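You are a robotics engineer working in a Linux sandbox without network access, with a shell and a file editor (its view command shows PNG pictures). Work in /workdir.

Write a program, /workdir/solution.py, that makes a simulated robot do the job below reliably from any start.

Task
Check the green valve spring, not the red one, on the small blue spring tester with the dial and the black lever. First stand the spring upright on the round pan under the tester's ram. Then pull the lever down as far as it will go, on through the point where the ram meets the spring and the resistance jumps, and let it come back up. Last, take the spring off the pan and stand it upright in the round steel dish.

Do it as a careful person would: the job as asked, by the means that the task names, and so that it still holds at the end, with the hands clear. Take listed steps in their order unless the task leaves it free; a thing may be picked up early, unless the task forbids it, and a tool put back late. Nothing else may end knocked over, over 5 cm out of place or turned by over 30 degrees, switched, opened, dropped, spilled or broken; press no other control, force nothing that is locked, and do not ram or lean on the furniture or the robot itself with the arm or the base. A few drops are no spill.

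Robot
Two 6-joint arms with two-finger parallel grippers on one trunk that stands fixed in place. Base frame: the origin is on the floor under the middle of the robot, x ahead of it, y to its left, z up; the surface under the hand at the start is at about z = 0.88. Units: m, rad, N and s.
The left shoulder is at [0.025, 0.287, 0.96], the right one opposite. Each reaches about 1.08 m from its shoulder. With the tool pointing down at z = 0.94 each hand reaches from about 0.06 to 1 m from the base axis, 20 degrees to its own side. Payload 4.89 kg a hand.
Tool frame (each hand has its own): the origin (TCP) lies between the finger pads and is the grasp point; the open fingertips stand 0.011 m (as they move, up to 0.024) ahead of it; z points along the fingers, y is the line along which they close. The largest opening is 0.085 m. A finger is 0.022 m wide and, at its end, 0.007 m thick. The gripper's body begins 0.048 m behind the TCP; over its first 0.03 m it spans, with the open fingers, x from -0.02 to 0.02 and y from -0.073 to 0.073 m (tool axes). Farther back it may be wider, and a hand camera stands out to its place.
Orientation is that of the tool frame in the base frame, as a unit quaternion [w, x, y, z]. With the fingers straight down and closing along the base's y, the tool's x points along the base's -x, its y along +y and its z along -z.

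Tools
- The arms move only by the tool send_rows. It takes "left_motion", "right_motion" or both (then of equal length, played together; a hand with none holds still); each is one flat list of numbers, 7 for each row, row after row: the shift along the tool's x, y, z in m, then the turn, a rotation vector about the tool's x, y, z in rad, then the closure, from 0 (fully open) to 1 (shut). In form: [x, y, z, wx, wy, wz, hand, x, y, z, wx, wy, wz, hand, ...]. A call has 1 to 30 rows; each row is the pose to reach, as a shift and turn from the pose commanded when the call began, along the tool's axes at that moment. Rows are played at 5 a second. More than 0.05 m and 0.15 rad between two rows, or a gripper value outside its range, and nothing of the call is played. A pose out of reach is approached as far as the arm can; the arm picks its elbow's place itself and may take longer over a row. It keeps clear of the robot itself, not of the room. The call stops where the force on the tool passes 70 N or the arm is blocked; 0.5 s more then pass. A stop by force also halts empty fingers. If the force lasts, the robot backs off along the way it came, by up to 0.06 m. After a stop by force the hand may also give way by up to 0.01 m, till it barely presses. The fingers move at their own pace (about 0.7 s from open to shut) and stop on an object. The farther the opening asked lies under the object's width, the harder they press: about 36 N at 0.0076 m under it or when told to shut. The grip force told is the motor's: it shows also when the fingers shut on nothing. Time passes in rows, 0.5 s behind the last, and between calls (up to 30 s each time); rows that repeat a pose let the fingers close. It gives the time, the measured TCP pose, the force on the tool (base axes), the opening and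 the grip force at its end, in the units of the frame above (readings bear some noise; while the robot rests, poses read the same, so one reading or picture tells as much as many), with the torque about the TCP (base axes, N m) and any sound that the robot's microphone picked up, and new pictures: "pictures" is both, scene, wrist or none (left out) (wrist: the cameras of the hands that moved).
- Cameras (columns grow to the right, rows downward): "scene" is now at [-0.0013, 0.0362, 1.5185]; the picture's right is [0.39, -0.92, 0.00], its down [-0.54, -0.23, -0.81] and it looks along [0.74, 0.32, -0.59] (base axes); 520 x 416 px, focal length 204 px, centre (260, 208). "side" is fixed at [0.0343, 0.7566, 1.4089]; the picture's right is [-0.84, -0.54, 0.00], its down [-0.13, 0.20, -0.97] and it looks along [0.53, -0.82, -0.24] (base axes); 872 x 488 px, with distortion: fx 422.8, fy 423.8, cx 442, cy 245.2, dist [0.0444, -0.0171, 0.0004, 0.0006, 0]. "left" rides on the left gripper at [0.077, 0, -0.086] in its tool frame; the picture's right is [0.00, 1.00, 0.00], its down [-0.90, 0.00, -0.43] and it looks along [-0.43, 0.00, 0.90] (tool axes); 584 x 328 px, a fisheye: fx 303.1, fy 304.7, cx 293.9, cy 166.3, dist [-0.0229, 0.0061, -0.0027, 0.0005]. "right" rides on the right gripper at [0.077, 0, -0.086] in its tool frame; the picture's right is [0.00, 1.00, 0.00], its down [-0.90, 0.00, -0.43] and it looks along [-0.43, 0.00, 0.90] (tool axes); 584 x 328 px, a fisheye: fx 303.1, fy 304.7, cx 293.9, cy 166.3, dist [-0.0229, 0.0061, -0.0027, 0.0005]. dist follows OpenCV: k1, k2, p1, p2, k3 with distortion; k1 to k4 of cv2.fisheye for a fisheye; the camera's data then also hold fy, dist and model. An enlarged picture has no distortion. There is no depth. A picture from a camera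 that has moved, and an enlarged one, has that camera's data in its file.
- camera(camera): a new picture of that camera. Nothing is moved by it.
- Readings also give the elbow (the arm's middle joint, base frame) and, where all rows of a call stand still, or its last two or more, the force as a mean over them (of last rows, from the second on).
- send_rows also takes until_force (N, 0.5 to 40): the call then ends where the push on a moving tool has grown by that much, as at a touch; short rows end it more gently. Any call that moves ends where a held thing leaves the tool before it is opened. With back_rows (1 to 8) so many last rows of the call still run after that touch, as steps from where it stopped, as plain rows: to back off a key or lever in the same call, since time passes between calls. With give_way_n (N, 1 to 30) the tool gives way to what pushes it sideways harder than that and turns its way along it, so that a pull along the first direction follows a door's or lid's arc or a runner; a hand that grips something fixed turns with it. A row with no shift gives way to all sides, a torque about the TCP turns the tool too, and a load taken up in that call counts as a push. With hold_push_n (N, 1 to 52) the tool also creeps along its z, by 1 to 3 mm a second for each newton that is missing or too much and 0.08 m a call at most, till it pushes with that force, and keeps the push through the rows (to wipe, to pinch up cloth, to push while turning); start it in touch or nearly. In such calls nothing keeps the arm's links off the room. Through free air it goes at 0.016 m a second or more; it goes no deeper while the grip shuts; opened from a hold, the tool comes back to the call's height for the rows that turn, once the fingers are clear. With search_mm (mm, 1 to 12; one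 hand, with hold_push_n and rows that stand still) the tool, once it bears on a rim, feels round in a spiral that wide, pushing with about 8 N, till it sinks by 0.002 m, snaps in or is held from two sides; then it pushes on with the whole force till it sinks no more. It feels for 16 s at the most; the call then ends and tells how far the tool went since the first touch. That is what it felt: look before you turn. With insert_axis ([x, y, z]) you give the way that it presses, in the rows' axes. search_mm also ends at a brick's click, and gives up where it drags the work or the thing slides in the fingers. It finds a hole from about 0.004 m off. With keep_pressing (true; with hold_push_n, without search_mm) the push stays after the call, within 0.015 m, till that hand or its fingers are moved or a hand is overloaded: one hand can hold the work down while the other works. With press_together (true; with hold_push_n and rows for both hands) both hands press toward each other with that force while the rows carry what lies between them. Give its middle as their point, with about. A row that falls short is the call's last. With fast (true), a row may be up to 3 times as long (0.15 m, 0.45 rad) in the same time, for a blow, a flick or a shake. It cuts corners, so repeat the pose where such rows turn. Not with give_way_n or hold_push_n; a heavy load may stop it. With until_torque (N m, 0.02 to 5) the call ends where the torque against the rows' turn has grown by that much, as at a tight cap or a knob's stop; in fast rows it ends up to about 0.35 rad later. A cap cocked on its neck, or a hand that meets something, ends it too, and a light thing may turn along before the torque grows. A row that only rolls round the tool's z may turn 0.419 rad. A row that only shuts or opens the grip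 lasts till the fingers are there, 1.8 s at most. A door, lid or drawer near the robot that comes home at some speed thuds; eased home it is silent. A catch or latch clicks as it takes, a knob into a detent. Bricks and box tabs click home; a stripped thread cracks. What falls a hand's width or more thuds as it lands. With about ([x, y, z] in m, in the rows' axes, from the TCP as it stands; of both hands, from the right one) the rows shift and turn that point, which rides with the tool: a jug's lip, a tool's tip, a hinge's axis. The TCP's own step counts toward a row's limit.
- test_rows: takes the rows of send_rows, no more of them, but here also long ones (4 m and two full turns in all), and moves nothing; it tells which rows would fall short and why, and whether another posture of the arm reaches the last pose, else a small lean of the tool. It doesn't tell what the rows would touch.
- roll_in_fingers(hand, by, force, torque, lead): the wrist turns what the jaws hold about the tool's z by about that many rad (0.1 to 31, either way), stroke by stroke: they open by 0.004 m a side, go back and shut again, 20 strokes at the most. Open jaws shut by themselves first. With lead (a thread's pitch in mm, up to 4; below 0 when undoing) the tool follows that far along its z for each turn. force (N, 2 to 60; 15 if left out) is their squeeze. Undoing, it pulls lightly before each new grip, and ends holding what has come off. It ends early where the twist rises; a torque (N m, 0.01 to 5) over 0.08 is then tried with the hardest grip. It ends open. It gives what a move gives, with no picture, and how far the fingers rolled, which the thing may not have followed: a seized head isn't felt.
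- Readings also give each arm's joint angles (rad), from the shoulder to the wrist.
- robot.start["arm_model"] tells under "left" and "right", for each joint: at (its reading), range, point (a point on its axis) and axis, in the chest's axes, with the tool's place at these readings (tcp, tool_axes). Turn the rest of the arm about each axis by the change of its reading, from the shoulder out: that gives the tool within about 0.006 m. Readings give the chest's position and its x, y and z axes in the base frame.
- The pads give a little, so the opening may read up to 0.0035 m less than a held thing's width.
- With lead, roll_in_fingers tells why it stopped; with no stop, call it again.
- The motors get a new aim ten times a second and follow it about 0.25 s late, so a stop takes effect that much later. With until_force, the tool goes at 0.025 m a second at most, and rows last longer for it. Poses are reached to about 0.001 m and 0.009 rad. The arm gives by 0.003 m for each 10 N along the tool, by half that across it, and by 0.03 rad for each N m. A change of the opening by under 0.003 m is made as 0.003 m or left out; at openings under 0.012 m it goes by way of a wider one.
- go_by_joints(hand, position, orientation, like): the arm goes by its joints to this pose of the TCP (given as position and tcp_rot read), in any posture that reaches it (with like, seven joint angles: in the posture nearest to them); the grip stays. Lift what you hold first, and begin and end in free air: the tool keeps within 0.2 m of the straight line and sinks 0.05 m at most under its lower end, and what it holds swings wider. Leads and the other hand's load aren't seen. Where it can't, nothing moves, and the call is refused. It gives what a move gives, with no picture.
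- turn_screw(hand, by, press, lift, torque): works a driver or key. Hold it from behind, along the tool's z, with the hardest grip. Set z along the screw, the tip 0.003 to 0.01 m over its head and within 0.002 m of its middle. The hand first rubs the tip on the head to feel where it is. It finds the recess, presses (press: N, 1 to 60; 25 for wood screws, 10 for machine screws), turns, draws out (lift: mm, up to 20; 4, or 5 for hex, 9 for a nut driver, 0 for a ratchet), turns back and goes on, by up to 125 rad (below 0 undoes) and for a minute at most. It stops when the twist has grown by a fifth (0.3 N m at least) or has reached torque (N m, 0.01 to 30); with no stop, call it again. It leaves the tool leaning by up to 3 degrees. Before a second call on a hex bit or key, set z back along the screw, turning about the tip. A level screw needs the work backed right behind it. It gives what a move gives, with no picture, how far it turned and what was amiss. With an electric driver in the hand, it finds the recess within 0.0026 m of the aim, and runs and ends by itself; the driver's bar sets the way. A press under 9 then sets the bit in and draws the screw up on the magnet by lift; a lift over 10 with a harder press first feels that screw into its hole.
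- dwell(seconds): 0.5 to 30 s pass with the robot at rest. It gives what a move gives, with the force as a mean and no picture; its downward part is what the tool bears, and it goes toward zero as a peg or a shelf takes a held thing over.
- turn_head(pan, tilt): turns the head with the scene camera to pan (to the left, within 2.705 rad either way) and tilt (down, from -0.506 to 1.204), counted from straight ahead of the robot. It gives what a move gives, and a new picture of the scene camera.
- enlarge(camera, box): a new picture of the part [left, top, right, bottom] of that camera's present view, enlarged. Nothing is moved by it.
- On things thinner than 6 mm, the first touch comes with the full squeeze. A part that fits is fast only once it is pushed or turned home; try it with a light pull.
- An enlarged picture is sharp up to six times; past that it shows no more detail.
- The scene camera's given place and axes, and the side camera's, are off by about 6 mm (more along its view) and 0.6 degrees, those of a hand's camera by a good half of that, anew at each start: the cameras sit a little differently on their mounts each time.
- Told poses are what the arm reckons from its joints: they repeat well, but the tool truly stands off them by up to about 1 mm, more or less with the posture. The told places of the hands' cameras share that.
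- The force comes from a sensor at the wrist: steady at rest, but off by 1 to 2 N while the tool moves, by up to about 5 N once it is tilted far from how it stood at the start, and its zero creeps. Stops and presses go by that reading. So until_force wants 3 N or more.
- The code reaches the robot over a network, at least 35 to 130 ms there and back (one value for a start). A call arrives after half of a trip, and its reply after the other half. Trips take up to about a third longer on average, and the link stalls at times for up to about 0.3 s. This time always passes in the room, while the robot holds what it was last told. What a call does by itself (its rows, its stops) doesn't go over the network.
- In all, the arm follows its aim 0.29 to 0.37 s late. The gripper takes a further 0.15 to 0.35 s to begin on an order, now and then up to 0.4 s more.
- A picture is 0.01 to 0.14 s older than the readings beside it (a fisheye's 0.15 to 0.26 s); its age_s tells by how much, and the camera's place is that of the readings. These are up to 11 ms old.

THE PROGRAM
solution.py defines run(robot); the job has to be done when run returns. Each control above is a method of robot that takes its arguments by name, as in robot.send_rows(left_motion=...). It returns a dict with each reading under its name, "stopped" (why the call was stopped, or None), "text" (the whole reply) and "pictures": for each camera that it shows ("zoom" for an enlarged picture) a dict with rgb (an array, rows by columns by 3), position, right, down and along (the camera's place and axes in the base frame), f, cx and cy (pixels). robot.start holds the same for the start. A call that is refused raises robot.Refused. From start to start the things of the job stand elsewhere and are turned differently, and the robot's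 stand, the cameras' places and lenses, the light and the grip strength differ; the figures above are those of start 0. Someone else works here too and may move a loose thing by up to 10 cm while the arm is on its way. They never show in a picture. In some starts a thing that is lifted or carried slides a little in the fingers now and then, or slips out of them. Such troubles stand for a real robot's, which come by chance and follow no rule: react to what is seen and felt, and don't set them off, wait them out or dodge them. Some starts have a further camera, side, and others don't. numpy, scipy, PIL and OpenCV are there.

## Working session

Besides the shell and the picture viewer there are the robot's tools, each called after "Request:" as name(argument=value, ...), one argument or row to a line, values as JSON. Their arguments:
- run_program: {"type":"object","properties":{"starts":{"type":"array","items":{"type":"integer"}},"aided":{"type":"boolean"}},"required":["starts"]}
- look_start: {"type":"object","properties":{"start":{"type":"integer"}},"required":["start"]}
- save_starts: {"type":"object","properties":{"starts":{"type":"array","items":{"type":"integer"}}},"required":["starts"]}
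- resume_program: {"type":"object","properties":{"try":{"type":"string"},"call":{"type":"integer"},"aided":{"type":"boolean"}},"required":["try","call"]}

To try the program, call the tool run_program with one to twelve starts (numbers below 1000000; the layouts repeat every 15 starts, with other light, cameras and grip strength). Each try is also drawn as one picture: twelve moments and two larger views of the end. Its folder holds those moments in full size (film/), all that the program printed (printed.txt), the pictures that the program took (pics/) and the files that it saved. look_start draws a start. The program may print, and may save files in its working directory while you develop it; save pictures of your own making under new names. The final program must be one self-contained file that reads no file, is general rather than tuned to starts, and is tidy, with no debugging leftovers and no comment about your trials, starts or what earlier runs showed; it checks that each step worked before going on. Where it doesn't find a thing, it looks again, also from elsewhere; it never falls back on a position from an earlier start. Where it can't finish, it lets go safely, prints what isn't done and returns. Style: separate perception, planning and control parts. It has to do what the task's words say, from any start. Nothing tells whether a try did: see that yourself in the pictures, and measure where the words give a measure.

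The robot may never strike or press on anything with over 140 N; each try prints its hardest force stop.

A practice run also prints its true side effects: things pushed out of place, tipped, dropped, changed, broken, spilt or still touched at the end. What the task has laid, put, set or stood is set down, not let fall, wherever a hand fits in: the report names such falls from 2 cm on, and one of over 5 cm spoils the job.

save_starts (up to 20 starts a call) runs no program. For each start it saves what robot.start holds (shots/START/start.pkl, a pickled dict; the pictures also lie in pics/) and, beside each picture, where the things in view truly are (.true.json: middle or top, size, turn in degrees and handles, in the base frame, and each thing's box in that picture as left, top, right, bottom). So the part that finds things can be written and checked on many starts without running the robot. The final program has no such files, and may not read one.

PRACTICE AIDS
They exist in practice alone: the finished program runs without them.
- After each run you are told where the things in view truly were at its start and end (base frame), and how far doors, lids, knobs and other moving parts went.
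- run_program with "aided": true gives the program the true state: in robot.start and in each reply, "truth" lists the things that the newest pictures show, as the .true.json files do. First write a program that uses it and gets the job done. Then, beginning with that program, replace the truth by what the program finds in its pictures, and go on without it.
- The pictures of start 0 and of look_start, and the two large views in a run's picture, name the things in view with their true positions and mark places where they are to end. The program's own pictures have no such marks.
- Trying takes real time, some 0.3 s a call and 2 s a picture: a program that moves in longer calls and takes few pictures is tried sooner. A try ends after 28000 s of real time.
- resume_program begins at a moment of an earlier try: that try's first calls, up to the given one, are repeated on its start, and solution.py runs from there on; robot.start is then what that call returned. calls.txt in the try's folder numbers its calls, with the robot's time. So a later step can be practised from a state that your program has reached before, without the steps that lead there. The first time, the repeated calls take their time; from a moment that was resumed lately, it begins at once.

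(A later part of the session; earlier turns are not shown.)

```bash
cd /workdir && cat src/e_control.py | sed -n 1,483p
```

```text
# ======================================================================================
# Control
# ======================================================================================

class Setback(Exception):
    """A step went wrong in a way that another attempt may mend."""


class Stuck(Exception):
    """The job cannot be taken any further."""


class Hand:
    """One arm with its gripper; turns poses and paths into calls of the robot."""

    def __init__(self, robot, name, readings):
        self.robot, self.name, self.readings = robot, name, readings
        chest = pose_of(readings["chest position"], np.array(readings["chest axes"]).T)
        self.arm = Arm(readings["arm_model"][name], chest)
        self.closure = 0.0
        self.clasped = FULL_OPENING  # the opening at which the fingers last closed on something

    def _reading(self, key):
        return np.array(self.readings[f"{self.name}_{key}"], float)

    @property
    def pose(self):
        turned = Rotation.from_quat(np.roll(self._reading("tcp_rot"), -1))
        return pose_of(self._reading("position"), turned.as_matrix())

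    @property
    def angles(self):
        return self._reading("joint angles")[JOINTS]

    @property
    def opening(self):
        return float(self._reading("gripper_width"))

    @property
    def force(self):
        return self._reading("ft_force")

    @property
    def torque(self):
        return self._reading("torque")

    def balls(self):
        return Balls(self.arm.balls(self.angles), self.arm.ball_radii)

    def _call(self, tool, **arguments):
        try:
            reply = tool(**arguments)
        except self.robot.Refused as refusal:
            raise Setback(f"a move was refused: {refusal}") from refusal
        self.readings.update(reply)
        return reply["stopped"]

    def step(self, steps, **options):
        """Play poses given in the tool's commanded frame; tells why that stopped, if it did."""
        shifts, spins = difference(np.eye(4), steps)
        rows = np.column_stack([shifts, spins, np.full(len(steps), self.closure)])
        return self._call(self.robot.send_rows, **{f"{self.name}_motion": rows.ravel().tolist()},
                          **options)

    def play(self, poses, **options):
        for first in range(0, len(poses), 22):
            part = poses[first:first + 22]
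            stopped = self.step(inverse(self.pose) @ part, **options)
            if stopped or not is_near(self.pose, part[-1], 0.006, 0.06):
                raise Setback(stopped or "the hand fell short of its pose")

    def move(self, goal, step=0.012, **options):
        """Go straight to a pose."""
        self.play(line(self.pose, goal, step), **options)

    def feel(self, goal, step):
        """Go straight toward a pose till something is touched; tells whether it was."""
        poses = line(self.pose, goal, step)
        for first in range(0, len(poses), 30):
            stopped = self.step(inverse(self.pose) @ poses[first:first + 30], until_force=4)
            if stopped and "force" not in stopped:
                raise Setback(stopped)
            if stopped:
                return True
        return False

    def travel(self, path, gaps):
        """Follow a path of joint angles, slower where the gaps round the arm are small."""
        poses = self.arm.tool(path)
        shifts, spins = difference(np.vstack([self.pose[None], poses[:-1]]), poses)
        shares = np.maximum(np.linalg.norm(shifts, axis=1) / np.clip(0.6 * gaps, 0.012, 0.036),
                            np.linalg.norm(spins, axis=1) / 0.11)
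        rows, filled, crossing = [], 0, False
        for index, angles in enumerate(path):
            if abs(angles[4]) < WRIST_SINGULAR - 0.08:
                if not crossing and index:
                    self.play(np.array(rows + [poses[index - 1]]))
                rows, filled, crossing = [], 0, True
            elif crossing:
                self._by_joints(poses[index], angles)
                crossing = False
            else:
                filled += shares[index]
                if index + 1 == len(path) or filled + shares[index + 1] > 1:
                    rows, filled = rows + [poses[index]], 0
        self.play(np.array(rows))
        if np.abs(self.angles - path[-1]).max() > 0.15:
            raise Setback("the arm did not take the planned posture")

    def retrace(self, path):
        """Go a short way back along a path on which the arm was stopped."""
        misses = effort(self.angles, path)
        behind = path[:misses.argmin()][::-1][:10]
        if misses.min() < 0.3 and np.all(np.abs(behind[:, 4]) > WRIST_SINGULAR):
            self.play(self.arm.tool(behind))

    def _by_joints(self, pose, angles):
        quaternion = np.roll(Rotation.from_matrix(pose[:3, :3]).as_quat(), 1)
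        stopped = self._call(self.robot.go_by_joints, hand=self.name, position=pose[:3, 3].tolist(),
                             orientation=quaternion.tolist(), like=np.insert(angles, 2, 0).tolist())
        if stopped:
            raise Setback(stopped)

    def set_opening(self, opening):
        closure = float(np.clip(1 - opening / FULL_OPENING, 0, 1))
        if closure != self.closure:
            self.closure = closure
            self.step(np.tile(np.eye(4), (3, 1, 1)))

    def clasp(self, width):
        """Shut the fingers; tells whether they hold a thing of about that width."""
        self.set_opening(0)
        self.clasped = self.opening
        return 0.6 * width < self.opening < width + 0.006

    def still_holds(self):
        return self.closure == 1 and self.opening > self.clasped - 0.004


# Places to look from: the target in the tester's frame, heading, pitch and distance.
SURVEY_STATIONS = (((-0.03, 0, 0.25), 0, 22, 0.37), ((-0.03, 0, 0.08), -35, 45, 0.38),
                   ((-0.1, 0, 0), 0, 75, 0.44), ((-0.03, 0, 0.08), 35, 45, 0.38))
SEARCH_STATIONS = (*(((x, y, 0), 0, 72, 0.36) for x in (-0.2, 0.0) for y in (0.0, -0.25, 0.25)),
                   *SURVEY_STATIONS)


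class Job:
    """Each step looks, plans, acts and checks, and starts over after a setback."""

    def __init__(self, robot):
        readings = dict(robot.start)
        self.hands = [Hand(robot, name, readings) for name in ("left", "right")]
        self.eyes = Eyes(robot)
        self.world = None
        self.held = None  # the spring's pose in the tool frame while it is held
        self.way = None  # the way that the hand last took to a grip
        self.set_down = True  # false from when the spring is taken till it is properly set down
        self.doubts = 0  # how many approaches in a row ended because the spring seemed elsewhere
        self.failed = {hand.name: [] for hand in self.hands}  # postures where a way went wrong
        self.way_out = []  # poses that lead from close quarters back into free air
        self.views = []  # all that the tester and the cameras' mounts are fitted to
        self.sightings = []

    @property
    def hand(self):
        return self.hands[0]

    def planner(self):
        return Planner(self.world, self.hand.arm, self.hand.angles, self.hands[1].balls(), self.held,
                       self.failed[self.hand.name])

    def travel(self, *goals):
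        """Take the working arm to the first of the joint goals that it can get to."""
        routes = (self.planner().travel(goal, self.hand.opening) for goal in goals)
        path, gaps = next(filter(None, routes), (None, None))
        if path is None:
            raise Setback("no free path was found")
        try:
            self.hand.travel(path, gaps)
        except Setback:
            self.hand.retrace(path)
            raise

    def go_to_station(self, target, *wish):
        self.travel(*self.planner().viewpoints(apply(self.world.tester, [target])[0], *wish))

    @contextmanager
    def noting_failure(self):
        """If the present way goes wrong, later plans keep away from its posture."""
        try:
            yield
        except Setback:
            if self.held is None or self.hand.still_holds():
                flip = self.hand.arm.flip_of(self.way.angles)
                self.failed[self.hand.name].append(self.hand.arm.solve(self.way.poses[-1], flip))
            raise

    def go_to_hover(self, way):
        self.way = way
        if self.held is None:
            self.hand.set_opening(way.opening)
        with self.noting_failure():
            self.travel(way.angles)

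    def enter(self, poses):
        """Go warily through close quarters, keeping note of the way back."""
        with self.noting_failure():
            for pose in poses:
                self.way_out.append(self.hand.pose)
                self.hand.move(pose, until_force=9)

    def back_out(self):
        while self.way_out:
            self.hand.move(self.way_out.pop(), step=0.008)

    def attempt(self, step, tries):
        """Repeat a step till it reports success."""
        for _ in range(tries):
            try:
                if step():
                    return
            except Setback as setback:
                print("Setback:", setback)
                self.recover()
        raise Stuck("too many setbacks")

    def recover(self):
        try:
            if self.hand.closure == 1 and (self.held is None or not self.hand.still_holds()):
                self.let_go()
            self.back_out()
        except Setback as setback:
            print("Setback on the way back:", setback)
        self.way_out.clear()

    # ---- Getting to know the bench ----------------------------------------------------

    def begin(self):
        found = self.eyes.search_tester()
        if found is None:
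            raise Stuck("the spring tester was not found")
        tester, closer = found
        self.world, self.views = World(tester), [closer]
        self.take_in([self.eyes.overview(tester)])
        self.hands.sort(key=lambda hand: -np.linalg.norm(hand.arm.points[0] - tester[:3, 3]))
        self.change_hands()
        self.locate_dish()

    def change_hands(self):
        """Park the working arm and go on with the other, whose camera is calibrated first."""
        self.attempt(self.park, 3)
        self.hands.reverse()
        if all(view.camera != self.hand.name for view in self.views):
            self.attempt(self.survey, 3)

    def park(self):
        self.travel(PARKED, PARKED + [0.3, -0.2, 0.2, 0, 0, 0.3])
        return True

    def survey(self):
        self.hand.set_opening(FULL_OPENING)
        closer, wide = [], []
        for station in SURVEY_STATIONS:
            try:
                self.go_to_station(*station)
            except Setback as setback:
                print("A place to look from was left out:", setback)
                continue
            closer.append(self.eyes.from_hand(self.hand))
            wide += [self.eyes.from_hand(self.hand, wide=True), self.eyes.whole_scene()]
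        if len(closer) < 2:
            return False
        mount, pad_quality = fit_hand_mount(closer)
        mounts = {**self.eyes.mounts, self.hand.name: mount}
        for view in closer:
            view.remount(mount)
        reaches = [0.025, 0.018, 0.012, 0.008, 0.005, 0.003, 0.002, 0.0015]
        tester, quality = fit_tester(self.views + closer, self.world.tester, reaches, mounts)
        if min(quality, pad_quality) < 0.45:
            return False
        self.world.tester, self.eyes.mounts = tester, mounts
        self.views += closer
        self.take_in(wide)
        return True

    def take_in(self, views):
        """Add wide views to the picture of the bench."""
        for view in views + [view for view, _ in self.sightings]:
            view.remount(self.eyes.mounts[view.camera])
        for view in sorted(views, key=lambda view: view.camera != "scene"):
            self.world.update(view, self.held is not None)
        self.sightings += [(view, self.world.clouds()) for view in views]
        self.world.clutter = Clutter(self.world.tester, self.sightings)

    def look(self, wide=False):
        """Update the world from the hand's camera; tells whether the green spring shows."""
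        return self.world.update(self.eyes.from_hand(self.hand, wide), self.held is not None)

    def search(self, found):
        """Look from one place after another till found(view) holds."""
        def shows():
            return (found(self.eyes.from_hand(self.hand))
                    or found(self.eyes.from_hand(self.hand, wide=True))
                    or found(self.eyes.overview(self.world.tester)))

        if shows():
            return True
        for station in SEARCH_STATIONS:
            try:
                self.go_to_station(*station)
            except Setback:
                continue
            if shows():
                return True
        return False

    def locate_spring(self):
        self.world.green = None
        if not self.search(self.world.update):
            raise Stuck("the green spring was not found")
        if not is_upright(self.world.green):
            middle = spring_middle(inverse(self.world.tester) @ self.world.green)
            with suppress(Setback):
                self.go_to_station(middle, 0, 62, 0.28)
                self.look()

    def locate_dish(self):
        def shows_dish(view):
            self.world.update(view, self.held is not None)
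            return self.world.dish is not None

        if self.world.dish is None and not self.search(shows_dish):
            raise Stuck("the dish was not found")

    # ---- Moving the spring ------------------------------------------------------------

    def bring_spring(self, goals, arrived):
        """Stand the spring at one of goals(world), till arrived(world) is seen to hold."""
        def step():
            if self.held is not None:
                self.put_down(goals)
            if self.world.green is None:
                self.locate_spring()
            if self.set_down and arrived(self.world):
                return True
            transfer = self.planner().next_transfer(goals(self.world))
            if transfer is None and arrived(self.world):
                return True
            if transfer is None:
                self.change_hands()
                self.world.green = None
            elif self.pick_up(transfer):
                self.put_down(goals if transfer.direct else lambda world: transfer.goals)
            return False

        self.attempt(step, 30)

    def spring_stays(self, must_show):
        """Look again; tells whether the spring is still where it was thought to be."""
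        before, view = self.world.green, self.eyes.from_hand(self.hand)
        if not self.world.update(view) and is_in_sight(view, before, self.world.supports()):
            seen = find_spring_by_outline(view, before)
            self.world.green = before if seen is None and not must_show else seen
            return self.world.green is not None
        shift = np.linalg.norm(spring_middle(self.world.green) - spring_middle(before))
        if self.doubts > 2 and shift < 0.018:
            self.world.green = before
        return is_same_stance(self.world.green, before, 0.005 + 0.002 * self.doubts)

    def pick_up(self, transfer):
        """Take the spring, unless it turns out to be elsewhere than planned."""
        planned = self.world.green
        self.go_to_hover(transfer.pick)
        hover, corner, final = transfer.pick.poses
        for legs in ([], [halfway(hover, corner)], [corner, final]):
            correction = spring_middle(self.world.green) - spring_middle(planned)
            self.enter([shifted(pose, correction) for pose in legs])
            if not self.spring_stays(must_show=len(legs) < 2 and self.doubts < 2):
                self.doubts += 1
                self.back_out()
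                return False
        held, self.world.green = between_fingers(inverse(self.hand.pose) @ self.world.green), None
        self.doubts, self.set_down = 0, False
        if not self.hand.clasp(grip_width(held)):
            raise Setback("the fingers did not close on the spring")
        self.held = held
        self.back_out()
        return True

    def grip_stays(self):
        """Look again; tells whether the held spring and the dish are as they were."""
        held, dish = self.held, self.world.dish
        view = self.eyes.from_hand(self.hand)
        if not self.hand.still_holds():
            raise Setback("the spring is no longer in the fingers")
        self.world.update(view, holding=True)
        seen = None if is_lying(view.tool @ held) else find_held_spring(view, held)
        self.held = held if seen is None else seen
        return is_near(held, self.held, 0.004, 0.07) and np.linalg.norm(self.world.dish - dish) < 0.005

    def put_down(self, goals):
        """Set the held spring down at one of goals(world) or, failing that, on the bench."""
        self.grip_stays()
        for patience in reversed(range(5)):
            way = self.planner().way_to_unload(goals(self.world))
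            if way is None:
                raise Setback("there is no way to set the spring down")
            hover, corner, final = way.poses
            self.go_to_hover(way)
            if patience and not self.grip_stays():
                continue
            self.enter([halfway(hover, corner)])
            if not patience or self.grip_stays():
                break
            self.back_out()
        self.enter([corner, shifted(final, 0.02 * Z)] if corner[2, 3] > final[2, 3] + 0.02 else [corner])
        self.way_out.append(self.hand.pose)
        if not self.hand.feel(shifted(final, -0.035 * Z), step=0.0012):
            raise Setback("the spring met nothing to stand on")
        self.set_down = self.hand.still_holds()
        self.let_go()

    def let_go(self):
        self.held = None
        self.hand.set_opening(self.way.opening)
        self.back_out()

    # ---- The lever --------------------------------------------------------------------

    def test_spring(self):
        """Press the spring on the pan; tells whether it stayed there and the lever is back up."""
        self.bring_spring(pan_goals, is_on_pan)
        way = self.planner().way_to_lever()
        if way is None:
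            self.change_hands()
            return False
        self.go_to_hover(way)
        self.enter(way.poses[-1:])
        if not self.hand.clasp(HANDLE_WIDTH):
            raise Setback("the fingers did not close on the lever's handle")
        stroke = LeverStroke(self.hand, self.world.tester, self.world.lever)
        self.world.green = None
        try:
            stroke.down()
        finally:
            stroke.up()
        released_at = stroke.angle
        self.let_go()
        angle = self.locate_lever(released_at)
        self.world.lever = angle if angle > 6 * DEG else 0.0
        self.locate_spring()
        return self.world.lever == 0 and is_on_pan(self.world)

    def locate_lever(self, released_at):
        """The lever's angle as seen or, if the ram shows from nowhere, as last felt."""
        for station in SURVEY_STATIONS:
            with suppress(Setback):
                self.go_to_station(*station)
                angle = find_lever(self.eyes.from_hand(self.hand), self.world.tester)
                if angle is not None:
                    return angle
        return released_at

    # ---- Giving up --------------------------------------------------------------------

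    def make_safe(self):
        """Set down what is held, as well as can be, and take the hand away."""
        def unload():
            if self.held is not None:
                self.put_down(lambda world: np.empty((0, 4, 4)))
            return True

        def lower():
            if self.held is not None and self.hand.feel(shifted(self.hand.pose, -0.09 * Z), step=0.003):
                self.way_out.append(shifted(self.hand.pose, 0.08 * Z))
                self.let_go()
            return self.held is None

        for step, tries in ((unload, 2), (lower, 8), (self.park, 2)):
            with suppress(Stuck):
                self.attempt(step, tries)
```

```bash
cd /workdir && cat src/d_planning.py
```

```text
# ======================================================================================
# Planning
# ======================================================================================

JOINTS = [0, 1, 3, 4, 5, 6]  # of the seven readings, the six that move
WRIST_SINGULAR = 0.3
HANDLE_WIDTH = 2 * LEVER_HANDLE.radius
HANDLE_OPENING = 0.056
PLAYS = (0.022, 0.01)  # how much wider than the spring the fingers open: as a rule, and if cramped
LEAST_GAP = 0.0035
TRAVEL_GAP = 0.022
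LIFT = 0.005
EDGE_MARGIN = 0.1  # the spring is carried this far behind the bench's edge where it can be
PARKED = np.array([-0.15, -0.15, 0.85, 0.7, 1.57, -0.15])


def swing(axis, a, b, value, sign):
    """An angle about the axis that turns a till its product with b has the given value."""
    fixed = dot(axis, a) * dot(axis, b)
    cosine, sine = dot(a, b) - fixed, dot(np.cross(a, b), axis)
    with np.errstate(invalid="ignore"):
        return np.arctan2(sine, cosine) + sign * np.arccos((value - fixed) / np.hypot(cosine, sine))


class Arm:
    """Kinematics of an arm with three parallel middle joints, and balls along its links."""

    def __init__(self, model, chest):
        self.zero = np.array(model["at"])[JOINTS]
        self.limits = np.array(model["range"])[JOINTS].T
        self.points = apply(chest, np.array(model["point"])[JOINTS])
        self.axes = unit(np.array(model["axis"])[JOINTS] @ chest[:3, :3].T)
        tool_turn = Rotation.from_matrix(np.array(model["tool_axes"]).T).as_matrix()
        self.tool_zero = chest @ pose_of(model["tcp"], tool_turn)
        base, shoulder, elbow, first, second, flange = self.points
        self.wrist = second + self.axes[4] * ((flange - second) @ self.axes[4])
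        self.branch = min(product((1, -1), repeat=2), key=lambda branch: min(
            np.nan_to_num(np.abs(self._solve(self.tool_zero, flip, branch) - self.zero).sum(), nan=99)
            for flip in (1, -1)))
        inward = self.axes[1] * ((shoulder - elbow) @ self.axes[1])
        rods = [(0, base, base - 0.1 * Z, 0.075), (1, shoulder, elbow + inward, 0.062),
                (2, elbow + inward, elbow, 0.062), (2, elbow, first, 0.05),
                (3, first - 0.03 * unit(second - first), second, 0.048),
                (4, second - 0.03 * unit(self.wrist - second), self.wrist, 0.048),
                (4, self.wrist - 0.03 * unit(flange - self.wrist), (self.wrist + flange) / 2, 0.046)]
        balls = [(link, centre, radius) for link, start, end, radius in rods for centre
                 in np.linspace(start, end, int(np.linalg.norm(end - start) / 0.04) + 2)]
        balls += [(5, centre, radius) for centre, radius
                  in zip(apply(self.tool_zero, HAND_BALLS.centres), HAND_BALLS.radii)]
        self.ball_links, self.ball_centres, self.ball_radii = map(np.array, zip(*balls))

    def _links(self, angles):
        links = [np.eye(4)]
        for point, axis, angle in zip(self.points, self.axes, np.moveaxis(angles - self.zero, -1, 0)):
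            axes = turn(axis, angle)
            links.append(links[-1] @ pose_of(point - axes @ point, axes))
        return np.stack(links[1:], -3)

    def tool(self, angles):
        return self._links(angles)[..., 5, :, :] @ self.tool_zero

    def balls(self, angles):
        links = self._links(angles)[..., self.ball_links, :, :]
        return rotate(links[..., :3, :3], self.ball_centres) + links[..., :3, 3]

    def _solve(self, poses, flip, branch):
        p, w = self.points, self.axes
        moved = poses @ inverse(self.tool_zero)
        wrist = apply(moved, [self.wrist])[..., 0, :] - p[0]
        first = swing(w[0], w[1], wrist, w[1] @ (self.wrist - p[0]), branch[0])
        rest = turn(w[0], -first) @ moved[..., :3, :3]
        fifth = swing(w[4], w[5], w[1], (rest @ w[5]) @ w[1], flip)
        middle = angle_about(w[1], turn(w[4], fifth) @ w[5], rest @ w[5])
        sixth = angle_about(w[5], w[4], turn(w[4], -fifth) @ turn(w[1], -middle) @ rest @ w[4])
        reach = (p[0] - p[1] + rotate(turn(w[0], -first), wrist)
                 - turn(w[1], middle) @ (self.wrist - p[3]))
        upper, lower = p[2] - p[1], p[3] - p[2]
        third = swing(w[2], lower, upper, (dot(reach, reach) - upper @ upper - lower @ lower) / 2,
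                      branch[1])
        second = angle_about(w[1], upper + turn(w[2], third) @ lower, reach)
        fourth = (middle - second - third * (w[1] @ w[2])) * (w[1] @ w[3])
        angles = self.zero + np.stack([first, second, third, fourth, fifth, sixth], -1)
        return self.limits.mean(0) + wrap(angles - self.limits.mean(0))

    def solve(self, poses, flip):
        """Joint angles for tool poses, with the wrist flipped either way; NaN out of reach."""
        return self._solve(poses, flip, self.branch)

    def flip_of(self, angles):
        return min((1, -1), key=lambda flip: np.nan_to_num(
            effort(angles, self.solve(self.tool(angles), flip)), nan=99))

    def slack(self, angles):
        """How far (rad) the arm is from a joint's stop, a straight elbow or a straight wrist."""
        room = np.minimum(angles - self.limits[0], self.limits[1] - angles).min(-1) - 0.1
        room = np.minimum(room, np.minimum(angles[..., 2], np.abs(angles[..., 4])) - WRIST_SINGULAR)
        return np.nan_to_num(room, nan=-1)

    def follows(self, angles):
        """The least slack along paths of joint angles; below zero where a path jumps."""
        smooth = np.abs(np.diff(angles, axis=-2)).max((-1, -2)) < 0.6
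        return np.where(smooth, self.slack(angles).min(-1), -1)


def joint_line(start, end):
    return np.linspace(start, end, int(effort(start, end) / 0.025) + 2)[1:]


def effort(start, end):
    return np.abs(end - start) @ [1, 1, 1, 0.5, 0.5, 0.3]


def grip_on_spring(pitch, height, setback, roll=0):
    """The tool's pose in the spring's frame."""
    axes = tool_axes(0, pitch * DEG) @ turn(Z, roll * DEG)
    return pose_of(height * Z - setback * axes[:, 2], axes)


def grip_width(held):
    return SPRING_LENGTH if is_held_by_ends(held) else 2 * COIL_RADIUS


def lying_at(spot, headings=np.arange(12) * 30 * DEG):
    """Poses of a spring that lies on a spot of the bench."""
    axes = turn(Z, headings) @ turn(Y, np.pi / 2)
    return pose_of(spot + SPRING_RADIUS * Z - axes[:, :, 2] * SPRING_LENGTH / 2, axes)


STANDING_GRIPS = [grip_on_spring(*values) for values in (
    (23, 0.023, 0.008), (20, 0.028, 0.008), (27, 0.022, 0.01),
    (35, 0.028, 0.006), (50, 0.028, 0.006), (65, 0.028, 0.006), (90, 0.028, 0.006))]
RIGHTING_GRIPS = [grip_on_spring(pitch, 0.025, 0.0145, roll)
                  for pitch, roll in ((21, 0), (27, 0), (35, 0), (45, 0), (48, 180), (60, 180))]
TOPPLING_GRIPS = [UPSIDE_DOWN @ grip for grip in RIGHTING_GRIPS]
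SHIFTING_GRIPS = ([grip_on_spring(0, SPRING_LENGTH / 2, 0.0135, roll) for roll in (0, 90, 180, 270)]
                  + RIGHTING_GRIPS[::2] + TOPPLING_GRIPS[::2]
                  + [grip_on_spring(0, height, 0.0155, roll)
                     for height, roll in product((0.008, SPRING_LENGTH - 0.008), (0, 180))]
                  + [grip_on_spring(0, SPRING_LENGTH / 2, 0.019, roll) @ pose_of(aside * X)
                     for roll, aside in product((90, 270), (-0.011, 0.011))])
# Ways out of a grip: lift first, then back along the tool, back on the level, and up.
APPROACHES = ((LIFT, 0.08, 0, 0.03), (LIFT, 0, 0.12, 0), (0.055, 0.06, 0, 0), (0.065, 0.025, 0, 0))
ROUND_ABOUT = pose_of(axes=turn(Z, np.arange(36) * 10 * DEG))


@dataclass
class Way:
    """Straight legs from a hover pose in free air, by a corner, to a pose at work."""
    poses: np.ndarray
    angles: np.ndarray  # at the hover pose
    opening: float
    worth: float


@dataclass
class Transfer:
    """How to take the spring, and the spring poses that it then goes to."""
    pick: Way
    goals: np.ndarray
    worth: float
    direct: bool = False


class Planner:
    """Finds poses and paths for one arm that keep clear of the world and of the robot."""

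    def __init__(self, world, arm, angles, other_arm, held=None, failed=()):
        self.world, self.arm, self.angles, self.held, self.failed = world, arm, angles, held, failed
        self.fixed = world.obstacles()
        self.robot = [other_arm, *TRUNK]
        self.lever = [Group(world.tester @ lever_swing(world.lever), TESTER_LEVER)]
        self.spring = [] if world.green is None else [Group(world.green, [SPRING])]

    def failures(self, angles):
        """How often a way to about these postures has gone wrong."""
        return sum(np.abs(angles - failed).max(-1) < 0.2 for failed in self.failed)

    # ---- Gaps -------------------------------------------------------------------------

    def hand_gap(self, poses, opening, solids):
        return nearest(solids, apply(poses, hand_points(round(opening, 3)))).min(-1)

    def load_gap(self, poses, held):
        points = apply(poses @ held, SPRING.skin(0.012))
        return nearest(self.fixed + self.lever, points).min(-1)

    def arm_gap(self, angles):
        arm, links = self.arm, self.arm.ball_links
        centres, radii = arm.balls(angles), arm.ball_radii
        beyond_elbow = (links >= 2) & (links < 5)
        room = nearest(self.fixed + self.lever + self.spring, centres[..., beyond_elbow, :])
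        gaps = [room - radii[beyond_elbow],
                nearest(self.robot, centres[..., links >= 2, :]) - radii[links >= 2] - 0.03]
        for inner, outer, spare in ((links <= 2, links == 5, 0.018), (links <= 1, links >= 3, 0.033)):
            spans = np.linalg.norm(centres[..., inner, None, :] - centres[..., None, outer, :], axis=-1)
            gaps.append((spans - radii[inner, None] - radii[outer]).min(-1) - spare)
        return np.concatenate(gaps, -1).min(-1)

    def travel_gap(self, angles, opening):
        poses = self.arm.tool(angles)
        gap = np.minimum(self.arm_gap(angles),
                         self.hand_gap(poses, opening, self.fixed + self.lever + self.spring))
        return gap if self.held is None else np.minimum(gap, self.load_gap(poses, self.held) + 0.005)

    # ---- Travel through free air ------------------------------------------------------

    def _leave(self, angles, offset):
        """Joint angles along a straight shift of the tool, or None."""
        start = self.arm.tool(angles)
        poses = line(start, shifted(start, offset), 0.012)
        path = np.vstack([angles, self.arm.solve(poses, self.arm.flip_of(angles))])
        return path if self.arm.follows(path) > -0.08 else None

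    def _detours(self, goal):
        back = -self.world.tester[:3, 0]
        offsets = [rise * Z + retreat * back for rise, retreat in
                   ((0, 0), (0.04, 0), (0, 0.06), (0.08, 0.04), (0.15, 0), (0.15, 0.1), (0.25, 0.1))]
        outs = [self._leave(self.angles, offset) for offset in offsets]
        ins = [self._leave(goal, offset) for offset in offsets]
        pairs = sorted(product(range(len(offsets)), repeat=2), key=sum)
        pairs = [(outs[i], ins[j][::-1]) for i, j in pairs if outs[i] is not None and ins[j] is not None]
        yield joint_line(self.angles, goal)
        for out, back_in in pairs:
            yield np.vstack([out, joint_line(out[-1], back_in[0]), back_in])
        chance = np.random.default_rng(0)
        for _ in range(150 if pairs else 0):
            out, back_in = pairs[chance.integers(len(pairs))]
            via = (out[-1] + back_in[0]) / 2 + chance.normal(0, [0.3, 0.3, 0.4, 0.8, 0.8, 0.8])
            via = np.clip(via, self.arm.limits[0] + 0.3, self.arm.limits[1] - 0.3)
            if abs(via[4]) > WRIST_SINGULAR:
                yield np.vstack([out, joint_line(out[-1], via), joint_line(via, back_in[0]), back_in])

    def travel(self, goal, opening):
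        """A path of joint angles to the goal and the gap at each of its steps, or None."""
        ends = np.array([self.angles, goal])
        end_gaps, end_places = self.travel_gap(ends, opening), self.arm.tool(ends)[:, :3, 3]
        margin = min(EDGE_MARGIN, self.world.clutter.inland(end_places).min())
        for inland in (-np.inf,) if self.held is None else (margin - 0.015, margin - 0.06, -np.inf):
            for path in self._detours(goal):
                places = self.arm.tool(path)[:, :3, 3]
                if self.world.clutter.inland(places).min() < inland:
                    continue
                spans = np.linalg.norm(places[:, None] - end_places, axis=-1)
                needed = np.minimum((end_gaps - 0.002 + 0.05 * spans).min(1), TRAVEL_GAP)
                needed[np.abs(path[:, 4]) < WRIST_SINGULAR] = 0.03
                if np.all(self.travel_gap(path[::8], opening) > needed[::8]):
                    gaps = self.travel_gap(path, opening)
                    if np.all(gaps > needed):
                        return path, gaps
        return None

    def viewpoints(self, target, heading, pitch, distance):
        """Joint angles from which the hand's camera sees a target, nearest to the wish first."""
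        changes = lattice(np.arange(-60, 61, 12), [-12, 0, 12, 24], [-0.06, 0, 0.06])
        wishes = changes + [heading, pitch, distance]
        axes = self.world.tester[:3, :3] @ tool_axes(wishes[:, 0] * DEG, (wishes[:, 1] - 22) * DEG)
        eyes = target - wishes[:, 2:] * rotate(axes, turn(Y, -22 * DEG) @ Z)
        poses = pose_of(eyes - axes @ HAND_CAMERA[:3, 3], axes)
        found = []
        for flip in (1, -1):
            angles = self.arm.solve(poses, flip)
            usable = self.arm.slack(angles) > 0.05
            angles, miss = angles[usable], np.abs(changes[usable]) @ [1 / 12, 1 / 8, 10]
            clear = self.travel_gap(angles, FULL_OPENING) > 0.04 if usable.any() else usable[:0]
            costs = miss + 0.3 * effort(self.angles, angles) + 3 * (angles[:, 4] > 0)
            found += zip(costs[clear], angles[clear])
        return [angles for _, angles in sorted(found, key=lambda pair: pair[0])[:4]]

    # ---- Taking and setting down the spring -------------------------------------------

    def stances(self, springs, grip, play):
        """The tool poses with that grip on any of the springs: poses, flips and gaps."""
        finals = (springs[:, None] @ ROUND_ABOUT @ grip).reshape(-1, 4, 4)
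        finals = finals[(np.abs(finals[:, 2, 1]) < 0.1) & (finals[:, 2, 2] < -0.1)]
        slack = np.stack([self.arm.slack(self.arm.solve(finals, flip)) for flip in (1, -1)], -1)
        gaps = np.where(slack.max(-1) > 0, np.inf, 0)
        width = grip_width(inverse(grip))
        for opening, solid in product((width + play, width), self.fixed + self.lever):
            left = gaps > LEAST_GAP
            gaps[left] = np.minimum(gaps[left], self.hand_gap(finals[left], opening, [solid]))
        rows, sides = np.nonzero((slack > 0) & (gaps > LEAST_GAP)[:, None])
        return finals[rows], 1 - 2 * sides, gaps[rows]

    def way_to(self, stances, opening, start, held=None):
        """The best way to any of the stances, to take the spring or to set it down."""
        finals, flips, gaps = (np.repeat(values, len(APPROACHES), axis=0) for values in stances)
        lift, back, level_back, rise = np.tile(APPROACHES, (len(stances[0]), 1)).T[..., None]
        corners = lift * Z
        hovers = corners + rise * Z - finals[:, :3, 2] * (back + level_back * (X + Y))
        shifts = np.concatenate([np.linspace(hovers, corners, 8, axis=1),
                                 corners[:, None] * [[0.7], [0.4], [0]]], 1)
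        poses = shifted(finals[:, None], shifts)
        angles = self.arm.solve(poses, flips[:, None])
        slack = self.arm.follows(angles)
        from_above = (lift[:, 0] > LIFT) * (0 if held is None else 0.004) - 0.001 * (lift[:, 0] > 0.06)
        failures = self.failures(angles[:, -1])
        bonus = (0.01 * np.minimum(slack, 0.3) - 0.001 * effort(start, angles[:, 0]) - 0.01 * failures
                 - 0.004 * (angles[:, 0, 4] * start[4] < 0) + from_above
                 + 0.08 * np.minimum(self.world.clutter.inland(poses[:, 0, :3, 3]) - EDGE_MARGIN, 0))

        def worth(rows):
            return np.minimum(gaps[rows], 0.012) + 0.1 * np.minimum(gaps[rows], 0.03) + bonus[rows]

        def best(rows, count):
            rows = rows[gaps[rows] > LEAST_GAP]
            return rows[np.argsort(-worth(rows))[:count]]

        usable = (slack > 0) & (np.linalg.norm(hovers, axis=1) > 0.075) & (failures < 2)
        rows = best(np.flatnonzero(usable), 300)
        gaps[rows] = np.minimum(gaps[rows], self.arm_gap(angles[rows][:, ::5]).min(-1) - 0.008)
        if held is not None:
            rows = best(rows, 150)
            gaps[rows] = np.minimum(gaps[rows], 2 * self.load_gap(poses[rows, :8], held).min(-1))
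        rows = best(rows, 32)
        hand_gaps = self.hand_gap(poses[rows], opening, self.fixed + self.lever)
        gaps[rows] = np.minimum(gaps[rows], hand_gaps.min(-1)) * (hand_gaps[:, 0] > 0.015)
        return next((Way(poses[row, [0, 7, -1]], angles[row, 0], opening, worth(row))
                     for row in best(rows, 1)), None)

    def way_to_unload(self, goals):
        """The way to set the held spring down at a goal or, failing that, on the bench."""
        spots = self.free_spots(self.arm.tool(self.angles)[:3, 3])
        choices = [goals, *(pose_of(spot)[None] for spot in spots), *map(lying_at, spots)]
        ways = (self.way_to(self.stances(places, inverse(self.held), play),
                            grip_width(self.held) + play, self.angles, self.held)
                for places, play in product(choices, PLAYS))
        return next(filter(None, ways), None)

    def transfer(self, spring, goals, grips, plays=PLAYS):
        """The best way to take the spring that also lets it be set down at a goal, or None."""
        options = []
        for play, grip in product(plays, grips):
            if len(options) >= (3 if play == plays[0] else 1):
                break
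            held = inverse(grip)
            picks = self.stances(spring[None], grip, play)
            puts = self.stances(goals if len(picks[0]) else goals[:0], grip, plays[0])
            pick = len(puts[0]) and self.way_to(picks, grip_width(held) + play, self.angles)
            put = pick and self.way_to(puts, grip_width(held) + plays[0], pick.angles, held)
            if put:
                options.append(Transfer(pick, goals, pick.worth + put.worth))
        return max(options, key=lambda option: option.worth, default=None)

    def free_spots(self, near):
        """Places on the bench with room all round, best first."""
        spots = apply(self.world.tester, lattice(np.arange(-0.3, -0.1, 0.02),
                                                 np.arange(-0.3, 0.3, 0.02), [0]))
        others = [solid for solid in self.fixed if not isinstance(solid, Box)]
        room = np.minimum(nearest(others, spots + 0.02 * Z), 0.11)
        bare, inland = self.world.clutter.elbow_room(spots), self.world.clutter.inland(spots)
        worth = (room + np.minimum(bare, 0.08) + 0.5 * np.minimum(inland, 0.13)
                 - 0.1 * np.linalg.norm(spots - near, axis=1))
        worth[(room < 0.045) | (bare < 0.04) | (inland < 0.06)] = -np.inf
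        chosen = []
        while worth.max() > -np.inf and len(chosen) < 4:
            chosen.append(spots[worth.argmax()])
            worth[np.linalg.norm(spots - chosen[-1], axis=1) < 0.06] = -np.inf
        return chosen

    def next_transfer(self, goals):
        """The move that brings the spring to a goal, or else nearer to it by way of the bench."""
        spring = self.world.green
        standing, lying = is_upright(spring), is_lying(spring)
        grips = STANDING_GRIPS if standing else RIGHTING_GRIPS if lying else []
        direct = self.transfer(spring, goals, grips, PLAYS[:1])
        if direct:
            return replace(direct, direct=True)
        stands = pose_of(np.reshape(self.free_spots(spring[:3, 3]), (-1, 3)))
        for stand in stands:
            step = self.transfer(spring, stand[None], grips)
            if step and self.transfer(stand, goals, STANDING_GRIPS[::2], PLAYS[:1]):
                return step
        for stand in () if standing else stands:
            lies = [lie for lie in lying_at(stand[:3, 3])[::2]
                    if self.transfer(lie, stand[None], RIGHTING_GRIPS[2:3], PLAYS[:1])]
            step = lies and self.transfer(spring, np.array(lies),
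                                          SHIFTING_GRIPS if lying else TOPPLING_GRIPS)
            if step:
                return step
        if not (standing or lying):
            return self.transfer(spring, stands[:1] @ UPSIDE_DOWN, UPSIDE_DOWN @ STANDING_GRIPS)
        return None

    # ---- The lever --------------------------------------------------------------------

    def way_to_lever(self):
        """A grip on the handle that the arm can keep all through the lever's travel, or None."""
        handle = pose_of(PIVOT + 0.176 * LEVER_REST,
                         np.column_stack([np.cross(np.cross(-Y, LEVER_REST), -LEVER_REST),
                                          np.cross(-Y, LEVER_REST), -LEVER_REST]))
        sweep = self.world.tester @ lever_swing(np.linspace(0, LEVER_TRAVEL + 4 * DEG, 12))
        options = []
        for roll, lean, side, flip in product(np.arange(-90, 91, 30), (-65, -50, -35, -20, 20, 35, 50, 65),
                                              (0, np.pi), (1, -1)):
            grip = handle @ pose_of(axes=turn(Z, roll * DEG) @ turn(Y, lean * DEG) @ turn(Z, side))
            grip = grip @ pose_of(-0.002 * Z)
            final = self.world.tester @ lever_swing(self.world.lever) @ grip
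            approach = final @ pose_of(np.linspace(-0.08, 0, 5)[:, None] * Z)
            angles = [self.arm.solve(poses, flip) for poses in (approach, sweep @ grip)]
            slack = min(self.arm.follows(path) for path in angles)
            if slack < 0 or self.hand_gap(approach, HANDLE_OPENING, self.lever).min() < LEAST_GAP:
                continue
            gap = min(self.hand_gap(np.vstack([approach, sweep @ grip]), HANDLE_OPENING,
                                    self.fixed + self.spring).min(),
                      self.arm_gap(np.vstack(angles)).min())
            if gap > 0.01:
                worth = (min(gap, 0.03) + 0.05 * min(slack, 0.3) - 0.00015 * abs(roll)
                         - 0.0001 * abs(abs(lean) - 50) - 0.001 * effort(self.angles, angles[0][0]))
                worth -= 0.01 * self.failures(angles[0][-1])
                options.append(Way(approach[::2], angles[0][0], HANDLE_OPENING, worth))
        return max(options, key=lambda way: way.worth, default=None)


def pan_goals(world):
    return (world.tester @ pose_of(PAN_SEAT.end))[None]


def is_on_pan(world):
    foot = apply(inverse(world.tester), [world.green[:3, 3]])[0]
    return is_upright(world.green) and np.linalg.norm(foot - PAN_SEAT.end) < 0.009


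def is_in_dish(world):
    offset = world.green[:2, 3] - world.dish[:2]
    return is_upright(world.green) and np.linalg.norm(offset) < DISH_FLOOR_RADIUS - SPRING_RADIUS


def dish_goals(world):
    offsets = np.vstack([0 * X, 0.012 * turn(Z, np.arange(6) * 60 * DEG)[:, :, 0]])
    return pose_of(world.dish + DISH_FLOOR * Z + offsets)
```

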